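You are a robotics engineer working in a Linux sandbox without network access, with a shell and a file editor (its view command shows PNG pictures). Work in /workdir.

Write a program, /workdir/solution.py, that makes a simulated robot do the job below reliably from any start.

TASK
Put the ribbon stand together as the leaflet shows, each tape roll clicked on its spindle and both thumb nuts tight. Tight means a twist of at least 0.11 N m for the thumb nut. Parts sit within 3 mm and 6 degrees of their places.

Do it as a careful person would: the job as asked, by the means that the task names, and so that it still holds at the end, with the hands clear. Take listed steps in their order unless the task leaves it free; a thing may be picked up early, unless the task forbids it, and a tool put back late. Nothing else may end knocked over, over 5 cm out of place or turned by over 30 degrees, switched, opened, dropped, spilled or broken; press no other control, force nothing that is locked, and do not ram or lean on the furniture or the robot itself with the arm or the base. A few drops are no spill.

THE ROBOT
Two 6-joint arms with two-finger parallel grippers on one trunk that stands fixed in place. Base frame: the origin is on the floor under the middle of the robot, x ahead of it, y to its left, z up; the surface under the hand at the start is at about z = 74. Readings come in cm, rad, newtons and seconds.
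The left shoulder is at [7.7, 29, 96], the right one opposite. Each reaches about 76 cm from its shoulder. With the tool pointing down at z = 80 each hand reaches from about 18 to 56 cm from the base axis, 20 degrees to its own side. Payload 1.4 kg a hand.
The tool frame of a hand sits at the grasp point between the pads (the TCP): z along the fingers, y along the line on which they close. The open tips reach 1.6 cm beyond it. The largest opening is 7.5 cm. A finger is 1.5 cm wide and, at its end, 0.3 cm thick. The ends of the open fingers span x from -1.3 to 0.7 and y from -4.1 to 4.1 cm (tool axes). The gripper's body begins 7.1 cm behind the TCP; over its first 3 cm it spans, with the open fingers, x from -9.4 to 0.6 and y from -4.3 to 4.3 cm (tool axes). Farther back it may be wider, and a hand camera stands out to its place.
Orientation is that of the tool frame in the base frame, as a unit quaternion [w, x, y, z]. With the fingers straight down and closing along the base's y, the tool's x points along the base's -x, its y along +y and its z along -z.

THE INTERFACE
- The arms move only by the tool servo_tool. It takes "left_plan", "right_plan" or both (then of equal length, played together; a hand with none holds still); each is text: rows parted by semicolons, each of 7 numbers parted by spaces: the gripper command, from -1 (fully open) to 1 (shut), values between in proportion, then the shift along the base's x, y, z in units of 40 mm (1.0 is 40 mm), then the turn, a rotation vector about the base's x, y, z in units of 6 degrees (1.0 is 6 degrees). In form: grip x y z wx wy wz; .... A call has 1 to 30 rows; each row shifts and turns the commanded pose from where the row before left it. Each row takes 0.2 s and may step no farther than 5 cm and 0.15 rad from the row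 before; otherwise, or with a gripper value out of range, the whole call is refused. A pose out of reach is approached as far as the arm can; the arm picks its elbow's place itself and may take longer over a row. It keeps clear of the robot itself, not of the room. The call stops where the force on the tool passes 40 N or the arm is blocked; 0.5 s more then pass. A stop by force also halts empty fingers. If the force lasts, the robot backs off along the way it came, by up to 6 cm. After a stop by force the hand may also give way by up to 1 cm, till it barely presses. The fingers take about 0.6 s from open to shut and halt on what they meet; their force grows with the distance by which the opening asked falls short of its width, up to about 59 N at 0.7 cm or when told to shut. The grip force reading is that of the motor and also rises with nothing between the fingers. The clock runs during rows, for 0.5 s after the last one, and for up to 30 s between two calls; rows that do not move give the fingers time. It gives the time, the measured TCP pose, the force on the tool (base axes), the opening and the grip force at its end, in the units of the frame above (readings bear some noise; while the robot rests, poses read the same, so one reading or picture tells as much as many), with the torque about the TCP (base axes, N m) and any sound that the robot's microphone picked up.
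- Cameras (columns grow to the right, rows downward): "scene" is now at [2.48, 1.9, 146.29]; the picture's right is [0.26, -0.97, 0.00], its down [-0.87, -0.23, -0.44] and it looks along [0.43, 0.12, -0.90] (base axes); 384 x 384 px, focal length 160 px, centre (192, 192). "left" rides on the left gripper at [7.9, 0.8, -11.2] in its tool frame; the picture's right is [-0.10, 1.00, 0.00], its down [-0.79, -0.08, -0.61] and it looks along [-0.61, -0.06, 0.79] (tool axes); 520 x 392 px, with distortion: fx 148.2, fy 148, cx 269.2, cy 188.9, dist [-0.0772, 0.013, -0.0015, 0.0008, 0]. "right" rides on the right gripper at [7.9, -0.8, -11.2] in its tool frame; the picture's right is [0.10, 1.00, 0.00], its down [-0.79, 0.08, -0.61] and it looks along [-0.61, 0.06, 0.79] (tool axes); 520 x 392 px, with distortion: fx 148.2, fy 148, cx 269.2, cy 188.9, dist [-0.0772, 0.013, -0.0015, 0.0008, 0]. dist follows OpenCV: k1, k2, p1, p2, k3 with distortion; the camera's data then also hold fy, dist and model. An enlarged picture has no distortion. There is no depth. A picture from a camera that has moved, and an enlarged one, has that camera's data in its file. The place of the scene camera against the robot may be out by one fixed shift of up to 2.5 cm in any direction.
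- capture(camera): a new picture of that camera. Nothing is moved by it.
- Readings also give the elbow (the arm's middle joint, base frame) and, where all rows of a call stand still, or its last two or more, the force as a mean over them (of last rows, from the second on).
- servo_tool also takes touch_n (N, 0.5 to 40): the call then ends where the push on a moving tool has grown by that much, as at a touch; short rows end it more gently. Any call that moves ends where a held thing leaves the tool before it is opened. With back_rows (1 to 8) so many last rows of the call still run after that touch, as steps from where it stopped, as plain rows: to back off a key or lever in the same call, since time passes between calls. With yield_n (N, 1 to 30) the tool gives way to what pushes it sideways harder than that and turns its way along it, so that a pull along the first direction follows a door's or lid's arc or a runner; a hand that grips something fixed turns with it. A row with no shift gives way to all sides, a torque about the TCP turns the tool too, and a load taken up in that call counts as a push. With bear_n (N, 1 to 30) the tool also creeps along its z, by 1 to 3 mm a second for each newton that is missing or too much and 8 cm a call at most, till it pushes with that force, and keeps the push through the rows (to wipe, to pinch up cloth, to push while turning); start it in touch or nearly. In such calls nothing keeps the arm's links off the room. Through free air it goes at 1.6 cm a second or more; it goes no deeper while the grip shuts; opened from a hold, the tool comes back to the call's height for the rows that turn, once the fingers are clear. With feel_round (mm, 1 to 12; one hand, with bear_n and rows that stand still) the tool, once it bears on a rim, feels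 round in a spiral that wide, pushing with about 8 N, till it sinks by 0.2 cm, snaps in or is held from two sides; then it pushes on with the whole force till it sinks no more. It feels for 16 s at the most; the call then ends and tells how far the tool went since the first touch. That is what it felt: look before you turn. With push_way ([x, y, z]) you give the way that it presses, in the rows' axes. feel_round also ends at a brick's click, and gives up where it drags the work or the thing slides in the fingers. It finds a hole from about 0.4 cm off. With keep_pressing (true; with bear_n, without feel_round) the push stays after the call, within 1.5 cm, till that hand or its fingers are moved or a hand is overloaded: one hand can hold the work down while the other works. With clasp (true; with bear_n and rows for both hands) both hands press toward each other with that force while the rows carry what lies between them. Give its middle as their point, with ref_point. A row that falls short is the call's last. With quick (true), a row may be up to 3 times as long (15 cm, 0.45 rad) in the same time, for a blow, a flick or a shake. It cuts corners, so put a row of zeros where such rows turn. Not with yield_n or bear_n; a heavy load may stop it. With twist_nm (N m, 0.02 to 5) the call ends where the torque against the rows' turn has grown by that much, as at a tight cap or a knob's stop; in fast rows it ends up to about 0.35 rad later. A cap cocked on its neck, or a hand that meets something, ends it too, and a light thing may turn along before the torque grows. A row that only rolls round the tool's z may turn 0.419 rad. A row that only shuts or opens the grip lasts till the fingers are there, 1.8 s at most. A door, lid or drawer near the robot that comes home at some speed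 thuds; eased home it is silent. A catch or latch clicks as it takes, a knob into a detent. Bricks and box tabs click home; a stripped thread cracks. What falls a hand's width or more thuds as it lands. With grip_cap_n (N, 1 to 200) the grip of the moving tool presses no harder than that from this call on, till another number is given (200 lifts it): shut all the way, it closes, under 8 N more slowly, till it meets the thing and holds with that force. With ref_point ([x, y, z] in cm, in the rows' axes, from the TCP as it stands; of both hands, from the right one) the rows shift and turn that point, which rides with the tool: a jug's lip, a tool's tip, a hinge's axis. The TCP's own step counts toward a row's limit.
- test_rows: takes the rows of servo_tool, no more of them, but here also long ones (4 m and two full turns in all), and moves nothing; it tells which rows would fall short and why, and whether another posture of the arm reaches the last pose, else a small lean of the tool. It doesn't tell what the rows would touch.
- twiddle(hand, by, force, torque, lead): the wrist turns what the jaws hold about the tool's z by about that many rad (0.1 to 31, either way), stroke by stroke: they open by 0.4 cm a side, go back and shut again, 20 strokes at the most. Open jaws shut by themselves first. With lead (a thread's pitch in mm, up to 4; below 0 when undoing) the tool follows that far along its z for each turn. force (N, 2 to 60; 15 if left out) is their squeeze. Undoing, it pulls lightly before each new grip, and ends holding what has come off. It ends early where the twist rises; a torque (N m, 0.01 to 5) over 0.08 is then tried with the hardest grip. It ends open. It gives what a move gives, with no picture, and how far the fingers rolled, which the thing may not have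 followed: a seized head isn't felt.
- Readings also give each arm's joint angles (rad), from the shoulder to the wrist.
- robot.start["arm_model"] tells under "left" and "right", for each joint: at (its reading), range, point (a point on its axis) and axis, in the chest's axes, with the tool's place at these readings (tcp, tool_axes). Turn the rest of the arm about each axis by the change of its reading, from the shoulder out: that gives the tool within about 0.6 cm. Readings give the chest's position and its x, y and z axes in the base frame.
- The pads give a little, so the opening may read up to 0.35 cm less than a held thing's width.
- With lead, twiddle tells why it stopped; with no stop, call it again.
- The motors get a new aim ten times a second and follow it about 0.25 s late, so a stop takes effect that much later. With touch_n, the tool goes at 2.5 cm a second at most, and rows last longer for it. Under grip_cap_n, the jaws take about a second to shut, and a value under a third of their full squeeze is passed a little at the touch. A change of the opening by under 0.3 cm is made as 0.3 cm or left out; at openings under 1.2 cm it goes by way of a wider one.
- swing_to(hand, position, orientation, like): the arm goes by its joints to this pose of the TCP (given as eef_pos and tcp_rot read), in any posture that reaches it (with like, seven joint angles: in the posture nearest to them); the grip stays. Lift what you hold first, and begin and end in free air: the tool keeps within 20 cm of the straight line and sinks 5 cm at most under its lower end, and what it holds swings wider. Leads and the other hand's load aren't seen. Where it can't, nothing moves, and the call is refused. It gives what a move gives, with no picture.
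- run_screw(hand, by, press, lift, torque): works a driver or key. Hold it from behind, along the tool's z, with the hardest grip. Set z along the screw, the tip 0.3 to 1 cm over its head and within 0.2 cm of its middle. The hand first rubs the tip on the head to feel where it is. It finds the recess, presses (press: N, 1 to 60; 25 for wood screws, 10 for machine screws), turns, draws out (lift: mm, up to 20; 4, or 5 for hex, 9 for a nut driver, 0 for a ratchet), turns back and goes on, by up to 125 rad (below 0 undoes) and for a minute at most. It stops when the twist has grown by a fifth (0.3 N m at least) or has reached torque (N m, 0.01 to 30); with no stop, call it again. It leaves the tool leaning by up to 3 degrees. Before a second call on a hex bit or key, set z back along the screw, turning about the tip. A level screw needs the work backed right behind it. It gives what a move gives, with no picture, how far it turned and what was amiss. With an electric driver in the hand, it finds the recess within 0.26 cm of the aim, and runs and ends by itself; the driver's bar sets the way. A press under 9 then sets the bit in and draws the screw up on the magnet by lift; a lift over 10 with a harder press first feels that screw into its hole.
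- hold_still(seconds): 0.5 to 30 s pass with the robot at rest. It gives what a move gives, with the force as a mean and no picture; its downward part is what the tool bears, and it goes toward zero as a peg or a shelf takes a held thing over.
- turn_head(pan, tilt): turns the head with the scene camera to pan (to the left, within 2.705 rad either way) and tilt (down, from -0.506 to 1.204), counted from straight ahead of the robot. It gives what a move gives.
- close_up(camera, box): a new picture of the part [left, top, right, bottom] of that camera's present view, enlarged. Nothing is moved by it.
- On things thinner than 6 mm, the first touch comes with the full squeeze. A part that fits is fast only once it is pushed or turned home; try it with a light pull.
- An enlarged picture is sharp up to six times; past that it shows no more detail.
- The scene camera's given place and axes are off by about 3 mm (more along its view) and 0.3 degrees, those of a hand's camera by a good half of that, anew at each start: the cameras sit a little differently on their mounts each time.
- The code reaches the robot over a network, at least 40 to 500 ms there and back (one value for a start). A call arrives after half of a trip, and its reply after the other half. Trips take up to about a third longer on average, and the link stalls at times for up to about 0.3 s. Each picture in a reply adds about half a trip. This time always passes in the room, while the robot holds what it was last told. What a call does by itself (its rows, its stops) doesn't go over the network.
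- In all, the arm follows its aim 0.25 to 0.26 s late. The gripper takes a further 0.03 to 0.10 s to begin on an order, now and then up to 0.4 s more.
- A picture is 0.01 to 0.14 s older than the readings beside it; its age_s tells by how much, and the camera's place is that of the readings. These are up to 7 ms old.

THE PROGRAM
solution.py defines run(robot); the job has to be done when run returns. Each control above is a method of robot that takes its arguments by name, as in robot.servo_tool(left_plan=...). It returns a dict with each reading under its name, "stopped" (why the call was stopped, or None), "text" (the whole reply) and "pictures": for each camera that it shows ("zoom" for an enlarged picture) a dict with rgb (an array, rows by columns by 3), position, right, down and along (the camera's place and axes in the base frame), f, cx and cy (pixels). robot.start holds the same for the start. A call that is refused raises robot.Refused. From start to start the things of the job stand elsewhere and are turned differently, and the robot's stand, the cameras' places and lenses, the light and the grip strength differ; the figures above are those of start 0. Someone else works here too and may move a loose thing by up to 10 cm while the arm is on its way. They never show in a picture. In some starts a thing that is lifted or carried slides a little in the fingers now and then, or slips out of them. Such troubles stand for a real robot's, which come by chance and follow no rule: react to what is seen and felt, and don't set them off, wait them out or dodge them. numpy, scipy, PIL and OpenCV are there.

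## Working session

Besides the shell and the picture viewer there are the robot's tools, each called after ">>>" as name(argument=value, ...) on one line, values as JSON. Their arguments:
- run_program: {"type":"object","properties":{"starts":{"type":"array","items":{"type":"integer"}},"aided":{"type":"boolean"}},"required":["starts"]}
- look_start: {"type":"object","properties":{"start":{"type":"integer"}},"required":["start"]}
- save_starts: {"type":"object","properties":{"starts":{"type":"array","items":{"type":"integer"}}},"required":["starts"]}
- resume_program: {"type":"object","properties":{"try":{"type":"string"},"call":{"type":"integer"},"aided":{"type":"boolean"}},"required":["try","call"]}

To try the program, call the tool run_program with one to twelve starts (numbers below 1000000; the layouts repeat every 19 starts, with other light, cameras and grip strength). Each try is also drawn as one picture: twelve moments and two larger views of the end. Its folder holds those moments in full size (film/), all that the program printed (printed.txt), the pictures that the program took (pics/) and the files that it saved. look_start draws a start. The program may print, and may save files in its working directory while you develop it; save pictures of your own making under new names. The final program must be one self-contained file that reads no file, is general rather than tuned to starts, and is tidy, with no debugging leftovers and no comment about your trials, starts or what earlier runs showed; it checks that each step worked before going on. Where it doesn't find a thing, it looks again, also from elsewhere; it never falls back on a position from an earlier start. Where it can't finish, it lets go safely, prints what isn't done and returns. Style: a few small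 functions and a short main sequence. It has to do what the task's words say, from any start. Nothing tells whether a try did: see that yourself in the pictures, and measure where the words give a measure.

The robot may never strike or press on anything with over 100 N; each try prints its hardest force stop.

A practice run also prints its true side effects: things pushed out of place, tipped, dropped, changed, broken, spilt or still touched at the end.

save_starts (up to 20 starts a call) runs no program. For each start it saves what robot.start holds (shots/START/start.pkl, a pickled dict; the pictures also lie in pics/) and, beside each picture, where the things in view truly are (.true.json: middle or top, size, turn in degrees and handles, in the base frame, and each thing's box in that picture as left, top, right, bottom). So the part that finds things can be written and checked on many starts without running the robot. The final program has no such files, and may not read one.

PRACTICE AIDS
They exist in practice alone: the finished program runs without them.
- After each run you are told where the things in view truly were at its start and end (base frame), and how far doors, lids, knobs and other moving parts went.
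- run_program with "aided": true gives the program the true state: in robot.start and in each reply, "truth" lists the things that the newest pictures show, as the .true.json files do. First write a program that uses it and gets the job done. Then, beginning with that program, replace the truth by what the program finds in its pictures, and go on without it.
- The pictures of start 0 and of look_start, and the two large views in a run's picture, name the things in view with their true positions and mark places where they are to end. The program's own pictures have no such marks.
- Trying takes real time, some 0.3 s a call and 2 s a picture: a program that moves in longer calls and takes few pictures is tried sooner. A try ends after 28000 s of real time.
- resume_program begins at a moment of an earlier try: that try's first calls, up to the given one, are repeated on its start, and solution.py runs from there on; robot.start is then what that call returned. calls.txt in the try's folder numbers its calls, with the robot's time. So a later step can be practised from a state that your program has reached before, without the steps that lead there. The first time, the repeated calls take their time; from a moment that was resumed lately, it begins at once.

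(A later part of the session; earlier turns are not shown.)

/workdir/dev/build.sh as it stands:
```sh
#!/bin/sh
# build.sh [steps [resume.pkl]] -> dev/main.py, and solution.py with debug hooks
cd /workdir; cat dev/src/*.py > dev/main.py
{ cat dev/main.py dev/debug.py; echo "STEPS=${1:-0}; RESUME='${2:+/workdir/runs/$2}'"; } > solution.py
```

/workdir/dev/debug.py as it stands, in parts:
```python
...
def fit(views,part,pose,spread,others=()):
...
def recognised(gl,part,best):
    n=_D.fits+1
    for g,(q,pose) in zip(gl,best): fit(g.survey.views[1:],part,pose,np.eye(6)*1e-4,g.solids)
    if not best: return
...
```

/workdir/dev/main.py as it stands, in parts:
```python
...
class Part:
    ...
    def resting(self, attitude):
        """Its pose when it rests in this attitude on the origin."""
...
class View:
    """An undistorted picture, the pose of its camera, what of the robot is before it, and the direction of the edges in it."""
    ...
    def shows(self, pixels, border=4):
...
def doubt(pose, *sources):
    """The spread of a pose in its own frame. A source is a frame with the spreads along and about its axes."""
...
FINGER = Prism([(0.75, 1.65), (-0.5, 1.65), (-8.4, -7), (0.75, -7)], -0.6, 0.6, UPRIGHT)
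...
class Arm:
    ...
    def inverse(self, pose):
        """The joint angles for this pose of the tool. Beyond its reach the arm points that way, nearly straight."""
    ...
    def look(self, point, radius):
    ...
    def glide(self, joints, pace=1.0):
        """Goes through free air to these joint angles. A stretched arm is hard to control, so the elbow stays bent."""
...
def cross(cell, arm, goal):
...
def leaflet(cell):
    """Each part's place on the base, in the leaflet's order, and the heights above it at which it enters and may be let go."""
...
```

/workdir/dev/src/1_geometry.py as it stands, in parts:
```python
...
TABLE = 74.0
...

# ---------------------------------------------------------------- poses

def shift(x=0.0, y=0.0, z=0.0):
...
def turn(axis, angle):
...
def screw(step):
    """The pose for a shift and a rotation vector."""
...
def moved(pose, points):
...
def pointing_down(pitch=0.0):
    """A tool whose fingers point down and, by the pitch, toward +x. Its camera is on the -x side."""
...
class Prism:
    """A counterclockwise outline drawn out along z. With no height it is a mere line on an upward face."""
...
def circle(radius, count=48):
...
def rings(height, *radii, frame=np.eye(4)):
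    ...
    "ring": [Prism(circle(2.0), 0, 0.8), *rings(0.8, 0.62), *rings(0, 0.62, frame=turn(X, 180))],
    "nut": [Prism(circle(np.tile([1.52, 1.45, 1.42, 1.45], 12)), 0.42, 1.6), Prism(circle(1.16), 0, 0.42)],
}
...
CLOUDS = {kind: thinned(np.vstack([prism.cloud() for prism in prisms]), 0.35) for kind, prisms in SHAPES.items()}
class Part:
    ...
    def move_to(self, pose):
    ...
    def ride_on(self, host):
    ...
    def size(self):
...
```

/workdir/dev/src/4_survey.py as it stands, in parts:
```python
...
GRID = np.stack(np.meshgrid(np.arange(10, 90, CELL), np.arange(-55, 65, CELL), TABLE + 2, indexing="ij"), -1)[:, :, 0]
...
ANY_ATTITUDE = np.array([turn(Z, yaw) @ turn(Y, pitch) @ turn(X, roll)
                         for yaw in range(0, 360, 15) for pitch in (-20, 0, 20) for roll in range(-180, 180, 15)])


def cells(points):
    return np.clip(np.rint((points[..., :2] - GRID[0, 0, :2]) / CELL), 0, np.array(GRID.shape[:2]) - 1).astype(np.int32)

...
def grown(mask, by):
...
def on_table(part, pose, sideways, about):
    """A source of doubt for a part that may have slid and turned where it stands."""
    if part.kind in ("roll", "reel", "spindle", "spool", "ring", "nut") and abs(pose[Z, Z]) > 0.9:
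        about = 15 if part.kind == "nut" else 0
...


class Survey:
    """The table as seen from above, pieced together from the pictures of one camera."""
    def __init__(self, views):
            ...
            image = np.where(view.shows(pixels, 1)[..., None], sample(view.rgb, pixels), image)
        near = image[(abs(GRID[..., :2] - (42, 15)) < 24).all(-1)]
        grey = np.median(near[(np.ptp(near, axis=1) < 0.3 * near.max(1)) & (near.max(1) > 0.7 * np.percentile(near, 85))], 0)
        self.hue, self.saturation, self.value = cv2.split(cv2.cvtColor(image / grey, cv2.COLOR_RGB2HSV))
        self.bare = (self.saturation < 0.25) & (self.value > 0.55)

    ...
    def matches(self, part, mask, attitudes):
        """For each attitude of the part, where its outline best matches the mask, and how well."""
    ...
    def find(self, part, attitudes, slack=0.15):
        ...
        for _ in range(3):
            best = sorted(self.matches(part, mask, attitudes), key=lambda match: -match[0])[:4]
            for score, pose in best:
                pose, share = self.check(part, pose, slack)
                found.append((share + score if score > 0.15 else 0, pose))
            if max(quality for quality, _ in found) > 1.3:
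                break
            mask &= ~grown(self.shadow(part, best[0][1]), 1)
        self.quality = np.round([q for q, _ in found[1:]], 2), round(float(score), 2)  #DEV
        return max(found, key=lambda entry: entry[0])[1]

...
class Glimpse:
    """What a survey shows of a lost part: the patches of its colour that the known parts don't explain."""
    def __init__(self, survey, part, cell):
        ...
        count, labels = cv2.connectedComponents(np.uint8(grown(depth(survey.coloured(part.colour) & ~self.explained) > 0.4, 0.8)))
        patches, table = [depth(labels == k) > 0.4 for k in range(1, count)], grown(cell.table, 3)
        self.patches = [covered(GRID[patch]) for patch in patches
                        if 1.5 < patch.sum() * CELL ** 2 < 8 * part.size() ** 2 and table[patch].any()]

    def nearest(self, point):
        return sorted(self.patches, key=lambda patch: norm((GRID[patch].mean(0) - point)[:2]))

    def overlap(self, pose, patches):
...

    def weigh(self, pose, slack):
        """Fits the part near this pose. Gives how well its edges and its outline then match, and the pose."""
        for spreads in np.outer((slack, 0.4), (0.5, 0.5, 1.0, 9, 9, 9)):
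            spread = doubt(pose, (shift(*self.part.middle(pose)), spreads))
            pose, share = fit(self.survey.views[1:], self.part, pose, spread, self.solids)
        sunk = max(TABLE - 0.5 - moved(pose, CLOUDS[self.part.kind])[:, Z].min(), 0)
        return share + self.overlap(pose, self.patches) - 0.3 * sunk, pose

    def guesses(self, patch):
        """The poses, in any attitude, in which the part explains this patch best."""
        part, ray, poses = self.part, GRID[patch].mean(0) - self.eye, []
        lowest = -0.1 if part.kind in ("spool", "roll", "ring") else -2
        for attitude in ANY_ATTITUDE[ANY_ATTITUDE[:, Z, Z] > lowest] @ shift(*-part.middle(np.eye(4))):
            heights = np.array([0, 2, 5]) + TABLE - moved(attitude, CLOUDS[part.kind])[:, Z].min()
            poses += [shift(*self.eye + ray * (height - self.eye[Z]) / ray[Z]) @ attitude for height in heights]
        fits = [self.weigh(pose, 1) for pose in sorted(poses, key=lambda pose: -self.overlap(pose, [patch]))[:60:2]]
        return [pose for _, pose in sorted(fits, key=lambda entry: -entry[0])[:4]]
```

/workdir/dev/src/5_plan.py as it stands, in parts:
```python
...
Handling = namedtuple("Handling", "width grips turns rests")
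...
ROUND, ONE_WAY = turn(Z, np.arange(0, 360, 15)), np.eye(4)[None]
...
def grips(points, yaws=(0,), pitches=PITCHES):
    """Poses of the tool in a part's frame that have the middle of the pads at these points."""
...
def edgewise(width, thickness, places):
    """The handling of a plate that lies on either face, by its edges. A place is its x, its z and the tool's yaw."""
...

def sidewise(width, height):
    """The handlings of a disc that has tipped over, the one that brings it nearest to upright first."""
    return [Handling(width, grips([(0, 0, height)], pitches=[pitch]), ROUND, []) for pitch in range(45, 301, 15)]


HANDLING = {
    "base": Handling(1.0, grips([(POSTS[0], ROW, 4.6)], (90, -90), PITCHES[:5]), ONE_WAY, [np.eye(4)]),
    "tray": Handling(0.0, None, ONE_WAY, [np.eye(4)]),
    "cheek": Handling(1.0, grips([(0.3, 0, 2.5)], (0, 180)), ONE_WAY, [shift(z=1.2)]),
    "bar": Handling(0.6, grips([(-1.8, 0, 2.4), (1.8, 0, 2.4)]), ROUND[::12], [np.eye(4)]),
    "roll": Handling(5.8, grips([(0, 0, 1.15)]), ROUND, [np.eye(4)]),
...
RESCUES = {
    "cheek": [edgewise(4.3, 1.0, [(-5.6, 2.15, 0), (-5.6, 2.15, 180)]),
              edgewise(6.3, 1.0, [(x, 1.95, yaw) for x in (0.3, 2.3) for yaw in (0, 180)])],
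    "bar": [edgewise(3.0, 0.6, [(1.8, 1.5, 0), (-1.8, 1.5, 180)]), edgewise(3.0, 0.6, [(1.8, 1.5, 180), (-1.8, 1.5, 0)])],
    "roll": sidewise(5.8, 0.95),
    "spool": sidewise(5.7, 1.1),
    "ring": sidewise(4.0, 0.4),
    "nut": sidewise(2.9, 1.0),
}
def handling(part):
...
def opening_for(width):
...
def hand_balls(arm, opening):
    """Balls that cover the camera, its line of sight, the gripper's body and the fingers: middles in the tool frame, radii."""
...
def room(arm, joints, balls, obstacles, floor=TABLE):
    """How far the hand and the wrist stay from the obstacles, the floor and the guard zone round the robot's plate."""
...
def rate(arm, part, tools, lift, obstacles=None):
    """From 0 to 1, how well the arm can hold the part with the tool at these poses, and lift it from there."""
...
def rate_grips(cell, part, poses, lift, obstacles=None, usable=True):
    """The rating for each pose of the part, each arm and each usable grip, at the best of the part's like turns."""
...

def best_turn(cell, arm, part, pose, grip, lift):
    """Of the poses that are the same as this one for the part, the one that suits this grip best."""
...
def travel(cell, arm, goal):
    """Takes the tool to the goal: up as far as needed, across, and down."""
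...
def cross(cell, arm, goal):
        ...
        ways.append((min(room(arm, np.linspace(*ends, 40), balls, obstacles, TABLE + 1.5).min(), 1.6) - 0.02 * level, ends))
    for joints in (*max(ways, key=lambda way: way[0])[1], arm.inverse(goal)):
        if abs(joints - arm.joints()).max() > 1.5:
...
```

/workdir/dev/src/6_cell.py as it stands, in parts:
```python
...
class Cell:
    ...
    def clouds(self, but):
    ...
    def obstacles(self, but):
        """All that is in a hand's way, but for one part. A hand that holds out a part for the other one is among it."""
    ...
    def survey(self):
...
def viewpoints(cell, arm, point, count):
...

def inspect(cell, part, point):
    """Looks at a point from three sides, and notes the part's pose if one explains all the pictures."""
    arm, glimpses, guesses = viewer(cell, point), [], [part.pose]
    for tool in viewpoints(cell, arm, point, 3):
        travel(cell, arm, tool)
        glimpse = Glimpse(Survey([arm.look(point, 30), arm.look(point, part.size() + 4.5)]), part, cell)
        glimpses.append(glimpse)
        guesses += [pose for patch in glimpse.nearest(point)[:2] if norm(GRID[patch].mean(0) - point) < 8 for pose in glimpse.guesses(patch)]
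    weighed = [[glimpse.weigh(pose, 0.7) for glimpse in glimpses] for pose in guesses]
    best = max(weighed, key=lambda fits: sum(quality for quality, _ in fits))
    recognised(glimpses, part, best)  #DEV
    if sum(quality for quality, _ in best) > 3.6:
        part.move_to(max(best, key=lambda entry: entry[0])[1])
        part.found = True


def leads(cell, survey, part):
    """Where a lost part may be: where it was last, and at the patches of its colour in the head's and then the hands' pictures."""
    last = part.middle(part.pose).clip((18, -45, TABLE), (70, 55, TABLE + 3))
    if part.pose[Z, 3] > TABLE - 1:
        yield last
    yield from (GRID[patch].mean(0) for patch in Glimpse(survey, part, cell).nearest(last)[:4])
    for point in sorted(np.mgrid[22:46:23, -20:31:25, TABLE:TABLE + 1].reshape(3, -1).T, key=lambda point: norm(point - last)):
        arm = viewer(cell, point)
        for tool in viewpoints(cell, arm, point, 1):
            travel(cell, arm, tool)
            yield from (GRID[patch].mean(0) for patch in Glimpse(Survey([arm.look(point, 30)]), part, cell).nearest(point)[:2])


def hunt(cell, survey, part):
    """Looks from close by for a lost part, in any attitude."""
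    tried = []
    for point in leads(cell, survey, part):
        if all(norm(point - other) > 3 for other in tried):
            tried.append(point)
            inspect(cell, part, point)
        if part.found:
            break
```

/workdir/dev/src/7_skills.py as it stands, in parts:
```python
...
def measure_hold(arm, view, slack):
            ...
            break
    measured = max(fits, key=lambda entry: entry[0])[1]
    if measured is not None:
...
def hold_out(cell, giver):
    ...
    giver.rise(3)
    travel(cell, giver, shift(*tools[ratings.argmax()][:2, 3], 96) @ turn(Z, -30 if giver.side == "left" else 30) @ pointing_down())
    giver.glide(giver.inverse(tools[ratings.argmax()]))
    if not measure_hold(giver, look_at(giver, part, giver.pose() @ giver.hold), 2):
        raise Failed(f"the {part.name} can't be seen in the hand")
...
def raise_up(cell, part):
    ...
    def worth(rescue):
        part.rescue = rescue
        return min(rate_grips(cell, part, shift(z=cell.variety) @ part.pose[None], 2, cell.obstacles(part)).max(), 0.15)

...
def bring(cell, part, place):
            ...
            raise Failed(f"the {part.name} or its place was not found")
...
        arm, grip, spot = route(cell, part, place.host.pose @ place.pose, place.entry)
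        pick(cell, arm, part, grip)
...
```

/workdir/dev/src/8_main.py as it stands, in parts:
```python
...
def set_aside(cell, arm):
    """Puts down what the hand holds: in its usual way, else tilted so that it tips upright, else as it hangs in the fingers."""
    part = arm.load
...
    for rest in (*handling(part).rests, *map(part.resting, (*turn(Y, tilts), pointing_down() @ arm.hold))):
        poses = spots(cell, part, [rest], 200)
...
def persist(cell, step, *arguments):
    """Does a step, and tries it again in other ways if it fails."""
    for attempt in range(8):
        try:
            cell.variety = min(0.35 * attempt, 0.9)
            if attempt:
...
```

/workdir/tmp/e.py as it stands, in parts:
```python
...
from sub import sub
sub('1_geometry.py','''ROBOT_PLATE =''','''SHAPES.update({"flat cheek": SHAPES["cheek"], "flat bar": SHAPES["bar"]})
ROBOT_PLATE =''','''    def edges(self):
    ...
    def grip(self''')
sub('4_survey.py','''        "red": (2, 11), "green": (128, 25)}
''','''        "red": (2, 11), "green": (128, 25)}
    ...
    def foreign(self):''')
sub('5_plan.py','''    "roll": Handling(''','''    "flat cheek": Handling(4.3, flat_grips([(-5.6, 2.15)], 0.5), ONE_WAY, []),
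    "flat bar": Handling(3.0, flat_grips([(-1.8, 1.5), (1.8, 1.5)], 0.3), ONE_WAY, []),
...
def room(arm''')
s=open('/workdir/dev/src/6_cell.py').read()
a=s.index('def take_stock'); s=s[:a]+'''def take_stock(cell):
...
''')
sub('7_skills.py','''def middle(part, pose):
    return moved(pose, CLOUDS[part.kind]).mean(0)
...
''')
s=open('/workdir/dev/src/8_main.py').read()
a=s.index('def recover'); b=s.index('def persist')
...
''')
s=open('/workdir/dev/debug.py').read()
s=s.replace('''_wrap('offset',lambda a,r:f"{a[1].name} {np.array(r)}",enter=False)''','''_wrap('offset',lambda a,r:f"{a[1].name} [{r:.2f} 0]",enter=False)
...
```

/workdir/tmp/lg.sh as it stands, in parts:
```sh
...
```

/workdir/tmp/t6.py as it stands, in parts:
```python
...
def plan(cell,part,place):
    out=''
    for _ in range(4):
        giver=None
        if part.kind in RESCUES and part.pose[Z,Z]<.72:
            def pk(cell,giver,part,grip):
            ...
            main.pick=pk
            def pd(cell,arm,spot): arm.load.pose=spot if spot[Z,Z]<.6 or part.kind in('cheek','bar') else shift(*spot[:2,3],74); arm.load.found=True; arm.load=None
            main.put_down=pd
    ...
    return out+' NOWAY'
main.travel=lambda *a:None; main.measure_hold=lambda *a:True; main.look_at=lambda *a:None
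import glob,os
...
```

View /workdir/tmp/a.png

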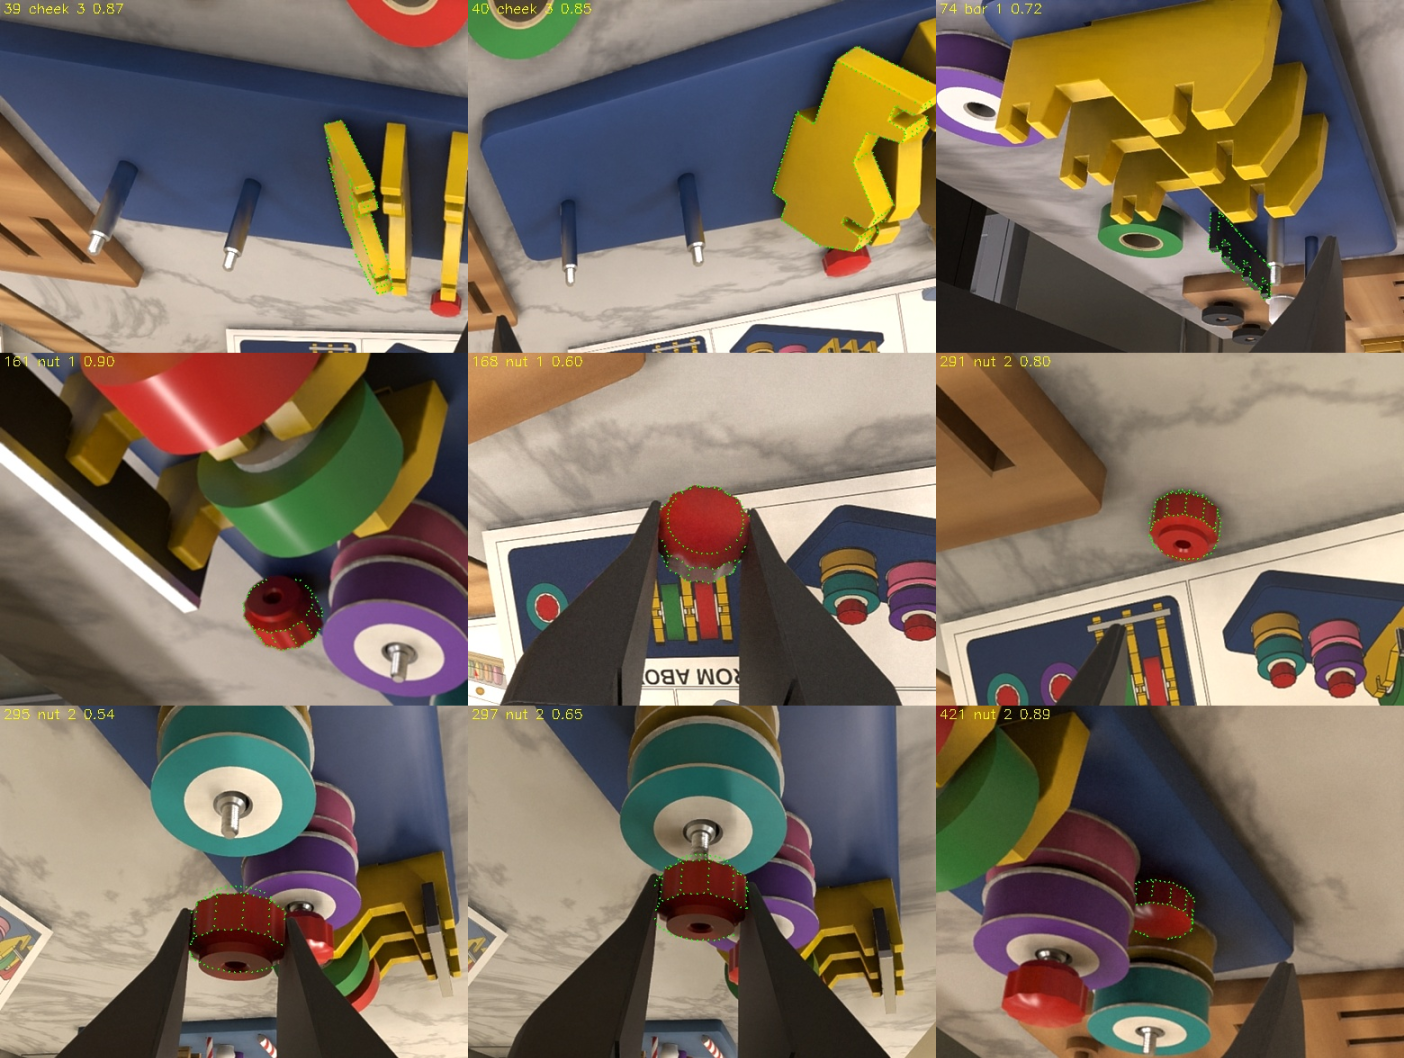

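```bash
cd /workdir && python3 - <<'E'
import sys,re,glob; sys.path.insert(0,'dev')
from sub import sub
sub('1_geometry.py','''Prism(circle(1.16), 0, 0.42)],''','''Prism(circle(1.16), 0, 0.42),
            *rings(0, 0.36, frame=turn(X, 180))],''')
sub('4_survey.py','''                         for yaw in range(0, 360, 15) for pitch in (-20, 0, 20) for roll in range(-180, 180, 15)])
''','''                         for yaw in range(0, 360, 15) for pitch in (-20, 0, 20) for roll in range(-180, 180, 15)])
ANY_AXIS = np.array([turn(Z, yaw) @ turn(X, tilt) for tilt in (0, 15, 35, 60, 90, 120, 165, 180)
                     for yaw in np.linspace(0, 360, 1 + int(20 * np.sin(np.radians(tilt))), endpoint=False)])
DISCS = ("roll", "reel", "spindle", "spool", "ring", "nut")
''','''part.kind in ("roll", "reel", "spindle", "spool", "ring", "nut") and''','''part.kind in DISCS and''',
'''        near = image[(abs(GRID[..., :2] - (42, 15)) < 24).all(-1)]
        grey = np.median(near[(np.ptp(near, axis=1) < 0.3 * near.max(1)) & (near.max(1) > 0.7 * np.percentile(near, 85))], 0)
''','''        near = np.vstack([image[(abs(GRID[..., :2] - (42, 15)) < 24).all(-1) & image.any(-1)], (255, 255, 255)])
        grey = np.median(near[(np.ptp(near, axis=1) < 0.3 * near.max(1)) & (near.max(1) > 0.7 * np.percentile(near, 85))], 0)
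''','''grown(cell.table, 3)
''','''grown(cell.table, 3) & (norm(GRID[..., :2], axis=2) < 72)
''','''        return sorted(self.patches, key=lambda patch: norm((GRID[patch].mean(0) - point)[:2]))
''','''        """The patches, from the one that is nearest to where this point shows."""
        return sorted(self.patches, key=lambda patch: norm(self.behind(patch, point[Z]) - point))

    def behind(self, patch, height):
        """The point at this height that shows in the middle of the patch."""
        ray = GRID[patch].mean(0) - self.eye
        return self.eye + ray * (height - self.eye[Z]) / ray[Z]
''')
p='/workdir/dev/src/4_survey.py'; s=open(p).read()
a=s.index('    def weigh(')
s=s[:a]+'''    def weigh(self, pose, slack):
        """Fits the part near this pose. Gives how well its edges and its outline then match, and the pose."""
        part, view = self.part, self.survey.views[-1]
        for scale in (slack, 0.4):
            middle = shift(*part.middle(pose))
            sight = middle @ screw(np.r_[0, 0, 0, Rotation.align_vectors(middle[:3, 3] - self.eye, (0, 0, 1))[0].as_rotvec(degrees=True)])
            pose, share = fit([view], part, pose, doubt(pose, (sight, scale * np.array([0.6, 0.6, 1.2, 9, 9, 9]))), self.solids)
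        sunk = max(TABLE - 0.5 - moved(pose, CLOUDS[part.kind])[:, Z].min(), 0)
        bore_shows = part.kind == "nut" and pose[:3, Z] @ (pose[:3, 3] - self.eye) > 0  # all edges of its top also fit its underside
        return share + self.overlap(pose, self.patches) - 0.3 * sunk + 0.1 * bore_shows, pose

    def guesses(self, patch):
        """The weighed poses, in any attitude, in which the part explains this patch best."""
        part, poses = self.part, []
        attitudes = ANY_AXIS[(ANY_AXIS[:, Z, Z] > -0.1) | (part.kind in ("reel", "nut"))] if part.kind in DISCS else ANY_ATTITUDE
        for attitude in attitudes @ shift(*-part.middle(np.eye(4))):
            heights = np.array([0, 2, 4, 6, 8]) + TABLE - moved(attitude, CLOUDS[part.kind])[:, Z].min()
            tries = [shift(*self.behind(patch, height)) @ attitude for height in heights]
            poses.append(best((self.overlap(pose, [patch]), pose) for pose in tries))
        return ranked(self.weigh(pose, 1) for _, pose in ranked(poses)[:50])[:5]
'''
open(p,'w').write(s)
sub('1_geometry.py','''# ---------------------------------------------------------------- poses
''','''def ranked(entries):
    """Entries that begin with a score, from the highest."""
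    return sorted(entries, key=lambda entry: -entry[0])


def best(entries):
    return ranked(entries)[0]


# ---------------------------------------------------------------- poses
''')
sub('4_survey.py','''            best = sorted(self.matches(part, mask, attitudes), key=lambda match: -match[0])[:4]
            for score, pose in best:''','''            matches = ranked(self.matches(part, mask, attitudes))[:4]
            for score, pose in matches:''','best[0][1]), 1)','matches[0][1]), 1)','''            if max(quality for quality, _ in found) > 1.3:''','''            if best(found)[0] > 1.3:''','max(found, key=lambda entry: entry[0])[1]','best(found)[1]')
sub('5_plan.py','max(ways, key=lambda way: way[0])[1]','best(ways)[1]')
sub('7_skills.py','max(fits, key=lambda entry: entry[0])[1]','best(fits)[1]')
p='/workdir/dev/src/6_cell.py'; s=open(p).read()
a=s.index('def inspect('); b=s.index('def hunt(')
s=s[:a]+'''def inspect(cell, part, point):
    """Looks at a point from several sides, and notes the part's pose if one explains at least two of the pictures."""
    arm, glimpses, guesses = viewer(cell, point), [], [(1.4, part.pose)]
    for tool in viewpoints(cell, arm, point, 4):
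        travel(cell, arm, tool)
        wide = arm.look(point, 30)
        glimpse = Glimpse(Survey([wide]), part, cell)
        spots = [spot for patch in glimpse.nearest(point)[:1] if norm((spot := glimpse.behind(patch, point[Z])) - point) < 8]
        for spot in spots:
            glimpses.append(Glimpse(Survey([wide, arm.look(spot, 1.3 * part.size() + 2)]), part, cell))
            guesses += [guess for patch in glimpses[-1].nearest(spot)[:1] for guess in glimpses[-1].guesses(patch)]
            point = point if best(guesses) is guesses[0] else part.middle(best(guesses)[1])
    weighed = [ranked(glimpse.weigh(pose, 0.7) for glimpse in glimpses) for _, pose in guesses]
    fits = max(weighed, key=lambda fits: sum(max(quality, 0.8) for quality, _ in fits))
    recognised(glimpses, part, fits)  #DEV
    if sum(quality for quality, _ in fits[:2]) > 2.9:
        part.move_to(fits[0][1])
        part.found = True


def leads(cell, survey, part):
    """Where a lost part may be: where it was last, and at the patches of its colour in the head's and then the hands' pictures."""
    def on_top(point):
        known = np.vstack([*cell.clouds(part), np.r_[point[:2], TABLE]])
        return np.r_[point[:2], known[norm(known[:, :2] - point[:2], axis=1) < 1.5, Z].max() + 1]

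    last = part.middle(part.pose)
    if last[Z] > TABLE - 1:
        yield on_top(last)
    yield from (on_top(GRID[patch].mean(0)) for patch in Glimpse(survey, part, cell).nearest(last)[:4])
    for point in sorted(np.mgrid[22:46:23, -20:31:25, TABLE:TABLE + 1].reshape(3, -1).T, key=lambda point: norm(point - last)):
        arm = viewer(cell, point)
        for tool in viewpoints(cell, arm, point, 1):
            travel(cell, arm, tool)
            yield from (GRID[patch].mean(0) for patch in Glimpse(Survey([arm.look(point, 30)]), part, cell).nearest(point)[:2])


'''+s[b:]
open(p,'w').write(s)
sub('5_plan.py','for pitch in range(45, 301, 15)]','for pitch in (*range(45, 151, 15), *range(225, 301, 15))]',
'''def sidewise(''','''def facewise(thickness, points):
    """The handling of a plate that leans or stands on its head, by its faces and from any side."""
    return Handling(thickness, grips([(x, 0, z) for x, z in points], (0, 180), range(0, 360, 20)), ONE_WAY, [])


def sidewise(''','''for x in (0.3, 2.3) for yaw in (0, 180)])],''','''for x in (0.3, 2.3) for yaw in (0, 180)]),
              facewise(1.0, [(-5.6, 2.6), (-5.6, 0.9), (3.6, 2.6), (3.6, 0.9), (0.3, 4.0), (0, 0)])],''',
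'''edgewise(3.0, 0.6, [(1.8, 1.5, 180), (-1.8, 1.5, 0)])],''','''edgewise(3.0, 0.6, [(1.8, 1.5, 180), (-1.8, 1.5, 0)]),
            facewise(0.6, [(-4.2, 2.0), (-1.8, 0.8), (1.8, 0.8), (4.2, 2.0)])],''')
sub('7_skills.py','''    travel(cell, giver, shift(*tools[ratings.argmax()][:2, 3], 96) @ turn(Z, -30 if giver.side == "left" else 30) @ pointing_down())
    giver.glide(giver.inverse(tools[ratings.argmax()]))
''','''    travel(cell, giver, tools[ratings.argmax()])
''','''        giver = raise_up(cell, part) if part.kind in RESCUES and part.pose[Z, Z] < 0.72 else None
''','''        fallen = part.pose[Z, Z] < 0.72 or access(cell, part) == 0
        giver = raise_up(cell, part) if fallen and part.kind in RESCUES else None
''','''min(rate_grips(cell, part, shift(z=cell.variety) @ part.pose[None], 2, cell.obstacles(part)).max(), 0.15)''','''min(access(cell, part), 0.15)''')
sub('5_plan.py','''def best_turn(''','''def access(cell, part):
    """The rating of the best grip on the part where it is."""
    return rate_grips(cell, part, shift(z=cell.variety) @ part.pose[None], 3, cell.obstacles(part)).max()


def best_turn(''')
sub('8_main.py','''    tilts = () if part.kind in ("cheek", "bar", "reel") else (25, 45, 90, 105)
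    for rest in (*handling(part).rests, *map(part.resting, (*turn(Y, tilts), pointing_down() @ arm.hold))):''','''    tilts = turn(Y, (25, 45, 90, 105)) if part.kind in DISCS else turn(X, (90, -90, 135, -135))
    for rest in (*handling(part).rests, *map(part.resting, (*tilts, pointing_down() @ arm.hold))):''',
'''else tilted so that it tips upright, else''','''else tilted so that it tips over, else''',
'''    for attempt in range(8):''','''    for attempt in range(14):''','''min(0.35 * attempt, 0.9)''','''(0, 0.35, 0.7, 0.9)[attempt % 4]''')
p='/workdir/dev/debug.py'; s=open(p).read()
s=s.replace("    for g,(q,pose) in zip(gl,best): fit(","    for g in gl[:4]: pose=g.weigh(best[0][1],.4)[1]; fit(")
open(p,'w').write(s)
E
sh dev/build.sh; cat > tmp/t7.py <<'E'
"""offline recognition on rec pickles: t7.py RUN:n ..."""
from t6 import *
def loadrec(run,n):
    r=pickle.load(open(f'/workdir/runs/{run}/ov/rec{n:04d}.pkl','rb')); c=cellfrom(run,states(run)[-1])
    P=[c.base,c.tray,*c.rolls,*c.spools,*c.nuts,*c.cheeks,c.bar,*c.rings,*c.spindles]; N={p.name:p for p in P}
    for p,(k,pose,f,h) in zip(P,r['cell']): p.kind,p.pose,p.found=k,pose,f; p.ride_on(N.get(h))
    part=N[r['part']]; G=[]
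    for vs,fg in r['gl']:
        V=[View(dict(rgb=cv2.imdecode(im,1),f=f,cx=ce[0],cy=ce[1]),pose,[(FINGER,q) for q in fg]) for im,pose,f,ce in vs]
        G.append(Glimpse(Survey(V),part,c))
    return c,part,G
def recog(c,part,G,point):
    gs=[(1.4,part.pose)]
    for g in G: gs+=[x for p in g.nearest(point)[:1] for x in g.guesses(p)]
    W=[ranked(g.weigh(p,.7) for g in G) for _,p in gs]; W.sort(key=lambda f:-sum(max(q,.8) for q,_ in f)); return W
tilt=lambda p:np.degrees(np.arccos(p[2,2].clip(-1,1)))
if __name__=='__main__':
  for a in sys.argv[1:]:
    run,n,*pt=a.split(':'); c,part,G=loadrec('045_start'+run,int(n)); t=time.time(); W=recog(c,part,G,np.array(pt,float)); o=[];seen=[]
    for f in W:
        if all(f[0][1][:3,2]@s<.8 for s in seen) and len(seen)<3: seen.append(f[0][1][:3,2]); o.append(f"{np.round([q for q,_ in f],2)} t{tilt(f[0][1]):.0f}")
    print(run,n,part.name,part.middle(W[0][0][1]).round(1),' | '.join(o),'%.0fs'%(time.time()-t),flush=True)
E
cd tmp; export OMP_NUM_THREADS=1 OPENBLAS_NUM_THREADS=1; nproc; (python3 t7.py 9:289:59:-8:75 13:161:33.4:2.4:77.4 13:183:25.5:-2:75.7 & python3 t7.py 3:196:40:-2.5:83 3:183:52.8:10.5:75 9:421:40.3:3:77 & python3 t7.py 16:240:28.3:8.9:75 16:11:20:24:75 9:17:38.3:24.4:75 & python3 t7.py 6:37:36:-4.6:78 9:97:39:9.3:79 6:90:24.3:44.6:76 3:148:38:-7:77; wait) 2>&1 | tail -30
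```

```text
1
    run,n,*pt=a.split(':'); c,part,G=loadrec('045_start'+run,int(n)); t=time.time(); W=recog(c,part,G,np.array(pt,float)); o=[];seen=[]
                                     ~~~~~~~^^^^^^^^^^^^^^^^^^^^^^^^
  File "/workdir/tmp/t7.py", line 10, in loadrec
    G.append(Glimpse(Survey(V),part,c))
                     ~~~~~~^^^
  File "/workdir/dev/main.py", line 594, in __init__
    self.hue, self.saturation, self.value = cv2.split(cv2.cvtColor(image / grey, cv2.COLOR_RGB2HSV))
                                                      ~~~~~~~~~~~~^^^^^^^^^^^^^^^^^^^^^^^^^^^^^^^^^
cv2.error: OpenCV(4.12.0) /io/opencv/modules/imgproc/src/color.simd_helpers.hpp:94: error: (-2:Unspecified error) in function 'cv::impl::{anonymous}::CvtHelper<VScn, VDcn, VDepth, sizePolicy>::CvtHelper(cv::InputArray, cv::OutputArray, int) [with VScn = cv::impl::{anonymous}::Set<3, 4>; VDcn = cv::impl::{anonymous}::Set<3>; VDepth = cv::impl::{anonymous}::Set<0, 5>; cv::impl::{anonymous}::SizePolicy sizePolicy = cv::impl::<unnamed>::NONE; cv::InputArray = const cv::_InputArray&; cv::OutputArray = const cv::_OutputArray&]'
> Unsupported depth of input image:
>     'VDepth::contains(depth)'
> where
>     'depth' is 6 (CV_64F)

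Traceback (most recent call last):
  File "/workdir/tmp/t7.py", line 19, in <module>
    run,n,*pt=a.split(':'); c,part,G=loadrec('045_start'+run,int(n)); t=time.time(); W=recog(c,part,G,np.array(pt,float)); o=[];seen=[]
                                     ~~~~~~~^^^^^^^^^^^^^^^^^^^^^^^^
  File "/workdir/tmp/t7.py", line 10, in loadrec
    G.append(Glimpse(Survey(V),part,c))
                     ~~~~~~^^^
  File "/workdir/dev/main.py", line 594, in __init__
    self.hue, self.saturation, self.value = cv2.split(cv2.cvtColor(image / grey, cv2.COLOR_RGB2HSV))
                                                      ~~~~~~~~~~~~^^^^^^^^^^^^^^^^^^^^^^^^^^^^^^^^^
cv2.error: OpenCV(4.12.0) /io/opencv/modules/imgproc/src/color.simd_helpers.hpp:94: error: (-2:Unspecified error) in function 'cv::impl::{anonymous}::CvtHelper<VScn, VDcn, VDepth, sizePolicy>::CvtHelper(cv::InputArray, cv::OutputArray, int) [with VScn = cv::impl::{anonymous}::Set<3, 4>; VDcn = cv::impl::{anonymous}::Set<3>; VDepth = cv::impl::{anonymous}::Set<0, 5>; cv::impl::{anonymous}::SizePolicy sizePolicy = cv::impl::<unnamed>::NONE; cv::InputArray = const cv::_InputArray&; cv::OutputArray = const cv::_OutputArray&]'
> Unsupported depth of input image:
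>     'VDepth::contains(depth)'
> where
>     'depth' is 6 (CV_64F)
```

```bash
cd /workdir && python3 - <<'E'
import sys; sys.path.insert(0,'dev')
from sub import sub
sub('4_survey.py','& image.any(-1)], (255, 255, 255)])','& image.any(-1)], np.float32((255, 255, 255))])')
E
sh dev/build.sh; cd tmp; export OMP_NUM_THREADS=1 OPENBLAS_NUM_THREADS=1; (python3 t7.py 9:289:59:-8:75 13:161:33.4:2.4:77.4 13:183:25.5:-2:75.7 & python3 t7.py 3:196:40:-2.5:83 3:183:52.8:10.5:75 9:421:40.3:3:77 & python3 t7.py 16:240:28.3:8.9:75 16:11:20:24:75 9:17:38.3:24.4:75 & python3 t7.py 6:37:36:-4.6:78 9:97:39:9.3:79 6:90:24.3:44.6:76 3:148:38:-7:77; wait) 2>&1 | tail -30
```

```text
3 196 nut 2 [39.9 -2.5 83.1] [1.66 0.88 0.86] t39 | [0.52 0.1  0.  ] t165 | [0.5 0.  0. ] t35 11s
9 289 nut 2 [59.4 -7.9 74.8] [1.91 1.87 1.74] t179 | [0. 0. 0.] t1 27s
16 240 nut 2 [28.3  8.9 74.7] [1.93 1.74 1.68] t177 | [1.87 1.74 1.48] t1 29s
6 37 bar 1 [35.9 -4.6 78.1] [1.5  1.33 1.  ] t2 | [0.9  0.3  0.22] t168 | [0.87 0.52 0.26] t76 34s
3 183 nut 1 [52.8 10.6 74.8] [1.86 1.86 1.83] t0 24s
9 421 nut 2 [40.3  3.  77. ] [1.87 1.59 0.  ] t4 | [1.32 1.13 0.1 ] t37 | [1.04 0.51 0.25] t99 9s
13 161 nut 1 [33.6  2.6 77.3] [1.8  1.67 1.52] t90 | [1.66 1.64 1.47] t88 | [1.65 1.31 1.02] t58 22s
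9 97 pink spool [38.8  9.4 78.6] [1.72 1.44 1.31] t116 | [1.65 1.44 1.3 ] t63 | [1.17 0.55 0.24] t37 19s
16 11 nut 2 [19.8 24.  74.8] [1.91 1.83 1.78] t10 27s
13 183 nut 1 [25.5 -2.1 75.4] [1.81 1.79 1.76] t91 | [1.68 1.63 1.59] t89 25s
9 17 nut 2 [38.3 24.4 74.4] [1.93 1.83 1.8 ] t0 21s
6 90 green roll [24.3 44.6 75.8] [1.84 1.82 1.78] t165 | [0.75 0.2  0.12] t97 29s
3 148 ring 2 [38.  -6.8 76.7] [1.76 1.12 0.91] t0 | [1.14 0.87 0.3 ] t57 | [0.2  0.04 0.  ] t71 10s
```

```bash
cd /workdir && python3 - <<'E'
import sys,cv2; sys.path.insert(0,'dev'); from vis import montage
L=[('045_start16',n) for n in (240,241,242,246,248,250)]
ims=[cv2.imread(f'runs/{r}/ov/{n:04d}.jpg') for r,n in L]
montage([im[:,:520] for im in ims if im is not None],3,sc=0.8)
E
sh tmp/lg.sh 045_start16 1318 1350 130 | grep -v "cross\|fit#"
```

```text
1318 pick [9] [28.1 8.7 75.7] yaw -114 tilt 1 F[.8 -1.3 1.6] w 2.81
1318 insert left 
1327 lower [4] left .04 err [-.03 -.02 -.04 -.16 -.25 -.04] F[-2.4 .9 .5] lead [-.1 -.2 -.1 -.3 -.2 -.6]
1331 lower [3] left -.02 err [.09 .08 .02 -.02 -. .11] F[-2.2 2.1 -.4] lead [-.1 -. .1 -.3 -.1 -.4]
1334 lower [3] left .95 err [-.07 .06 -1.02 .53 .36 -.01] F[-3.5 3.1 .5] lead [-.1 .1 -.4 .2 .4 -.4]
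1335 wiggle [1] .7 [39.73 4.06 84.4] yaw 6 tilt 1 F[.1 .1 3.]
1337 lower [2] left .97 err [-.14 -.03 -.99 .99 -.08 -.33] F[-4.3 2.8 -.1] lead [-.3 .1 -.3 .8 -.1 -.9]
1342 offset [2] nut 2 [.18 0]
```

View /workdir/tmp/a.png

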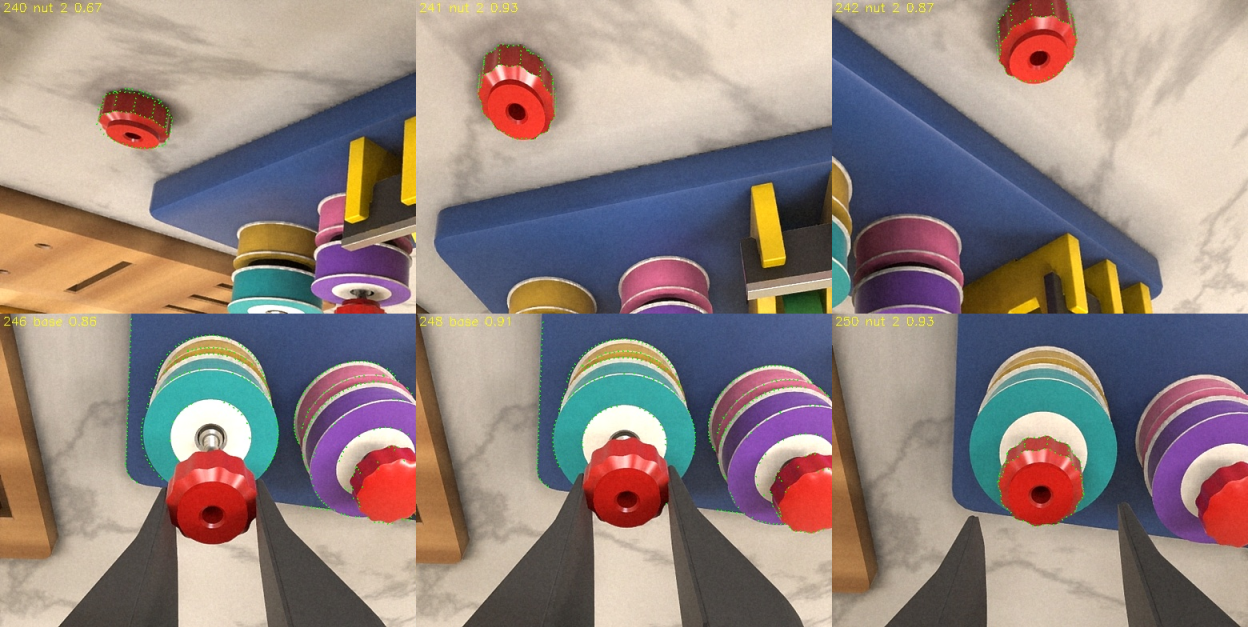

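```bash
cd /workdir; cd tmp; export OMP_NUM_THREADS=1 OPENBLAS_NUM_THREADS=1; sed -i "s/if part.kind in RESCUES and part.pose\[Z,Z\]<.72:/if part.kind in RESCUES and (part.pose[Z,Z]<.72 or access(cell,part)==0):/; s/for _ in range(4):/for _ in range(5):/" t6.py; python3 - <<'E'
s=open('t6.py').read()
s=s.replace("arm.load.pose=spot if spot[Z,Z]<.6 or part.kind in('cheek','bar') else shift(*spot[:2,3],74);","T=np.degrees(np.arccos(spot[Z,Z].clip(-1,1))); ax=np.cross(spot[:3,Z],(0,0,1)); ax/=norm(ax)+1e-9; to=0 if T<50 else 90 if T<140 else 180; arm.load.pose=shift(*spot[:2,3],74)@part.resting(screw(np.r_[0,0,0,ax*(T-to)])@spot);")
open('t6.py','w').write(s)
E
cat > t8.py <<'E'
from t7 import *
for run,n,pt in (('3',183,(52.8,10.5,75)),('9',17,(38.3,24.4,75)),('16',11,(20,24,75)),('9',421,(40.3,3,77)),('9',289,(59,-8,75)),('16',240,(28.3,8.9,75))):
    c,part,G=loadrec('045_start'+run,n); o=[]
    for t in (0,180):
        P=[shift(*g.behind(g.nearest(np.array(pt))[0],pt[2]))@turn(X,t)@shift(z=-.9) for g in G if g.patches]
        o.append(np.round([g.weigh(p,1)[0] for g,p in zip([g for g in G if g.patches],P)],2))
    print(run,n,*o)
c,part,G=loadrec('045_start1',38); part.pose=recog(c,part,G,np.array([40,5.6,79.]))[0][0][1]; part.found=True; print(plan(c,part,leaflet(c)[part]))
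E
(timeout 550 python3 t6.py nut > t6_a.txt 2>&1 & timeout 550 python3 t6.py bar > t6_b.txt 2>&1 & timeout 500 python3 t8.py 2>&1 | tail -12; wait); tail -n 8 t6_a.txt t6_b.txt
```

```text
  File "/workdir/tmp/t8.py", line 8, in <module>
    c,part,G=loadrec('045_start1',38); part.pose=recog(c,part,G,np.array([40,5.6,79.]))[0][0][1]; part.found=True; print(plan(c,part,leaflet(c)[part]))
                                                                                                                         ~~~~^^^^^^^^^^^^^^^^^^^^^^^^^
  File "/workdir/tmp/t6.py", line 24, in plan
    try: giver=raise_up(cell,part); out+='H'+giver.side[0]
               ~~~~~~~~^^^^^^^^^^^
  File "/workdir/dev/main.py", line 1306, in raise_up
    giver, grip = best_grip(cell, part, [part.pose])
                  ~~~~~~~~~^^^^^^^^^^^^^^^^^^^^^^^^^
  File "/workdir/dev/main.py", line 854, in best_grip
    raise Failed(f"no hand can get at the {part.name}")
main.Failed: no hand can get at the cheek 3
==> t6_a.txt <==
nut 180 FAIL no hand  | FAIL no hand  | FAIL no hand  | FAIL no hand  | FAIL no hand  | FAIL no hand 
nut 90 S90S0r(0.60) | S0r(0.54) | S0l(0.43) | S90S0l(0.71) | S90S90S0l(0.71) | S90S0l(0.39)

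==> t6_b.txt <==
bar 90 FAIL no hand  | FAIL no hand  | FAIL no hand  | FAIL no hand  | FAIL no hand  | FAIL no hand 
bar -90 FAIL no hand  | FAIL no hand  | FAIL no hand  | FAIL no hand  | FAIL no hand  | FAIL no hand 
bar 180 FAIL no hand  | FAIL no hand  | FAIL no hand  | FAIL no hand  | FAIL no hand  | FAIL no hand 
```

```bash
cd /workdir && sed -i 's/sidewise(2.9, 1.0)/sidewise(2.9, 0.75)/' dev/src/5_plan.py && sh dev/build.sh && cd tmp; export OMP_NUM_THREADS=1 OPENBLAS_NUM_THREADS=1; sed -i "s/main.travel=lambda \*a:None;/main.travel=lambda c,a,g:setattr(a,'pose',lambda:g);/" t6.py; sed -i '$d' t8.py; cat >> t8.py <<'E'
c,part,G=loadrec('045_start1',38); part.pose=recog(c,part,G,np.array([40,5.6,79.]))[0][0][1]; part.found=True
for H in [HANDLING['cheek']]+RESCUES['cheek']:
  for arm in c.arms:
    T=part.pose@H.grips; ok=rate(arm,part,T,3)>0.05
    if ok.any(): r=room(arm,arm.inverse(shift(z=.4)@T[ok]),hand_balls(arm,opening_for(H.width)),c.obstacles(part)); print(H.width,arm.side,ok.sum(),np.sort(r)[::-1][:4])
E
(timeout 550 python3 t6.py nut > t6_a.txt 2>&1 & timeout 550 python3 t6.py bar > t6_b.txt 2>&1 & timeout 500 python3 t8.py 2>&1 | tail -22; wait); tail -n 8 t6_a.txt t6_b.txt
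```

```text
3 183 [1.83 1.83 1.85] [1.57 1.53 1.63]
9 17 [1.91 1.79 1.83] [1.79 1.6  1.64]
16 11 [1.83 1.78 1.86] [1.63 1.6  1.37]
9 421 [1.55 1.88] [1.43 1.28]
9 289 [1.78 1.58 1.69] [1.86 1.67 1.89]
16 240 [1.5  1.86 1.74] [1.64 1.91 1.73]
1.0 left 7 [-0.19 -0.24 -0.28 -0.32]
1.0 right 1 [-0.24]
1.0 left 22 [-0.07 -0.08 -0.16 -0.2 ]
1.0 right 7 [-0.07 -0.21 -0.22 -0.25]
==> t6_a.txt <==
nut 180 S90S0l(0.71) | S90S90S0l(0.71) | S90S0l(0.43) | S90S0l(0.71) | S90S0l(0.71) | S90S0l(0.71)
nut 90 S0l(0.71) | S0r(0.54) | S0r(0.71) | S90S0l(0.39) | S90S90S90S0l(0.71) | S90S0r(0.28)

==> t6_b.txt <==
bar 90 Hlr(0.45) | Hlr(0.31) | Hrl(0.09) | Hrl(0.76)l(0.66) | Hlr(0.46) | Hrl(0.43)
bar -90 Hlr(0.79)r(0.56) | Hlr(0.36) | Hrl(0.85)l(0.66) | Hrl(0.55) | Hlr(0.49) | Hlr(0.16)
bar 180 S90Hlr(0.74)r(0.56) | S90Hlr(0.19) | S180S90Hlr(0.57)r(0.63) | S90Hrl(0.61)l(0.66) | S90Hlr(0.77)r(0.57) | S180S90Hrl(0.48)
```

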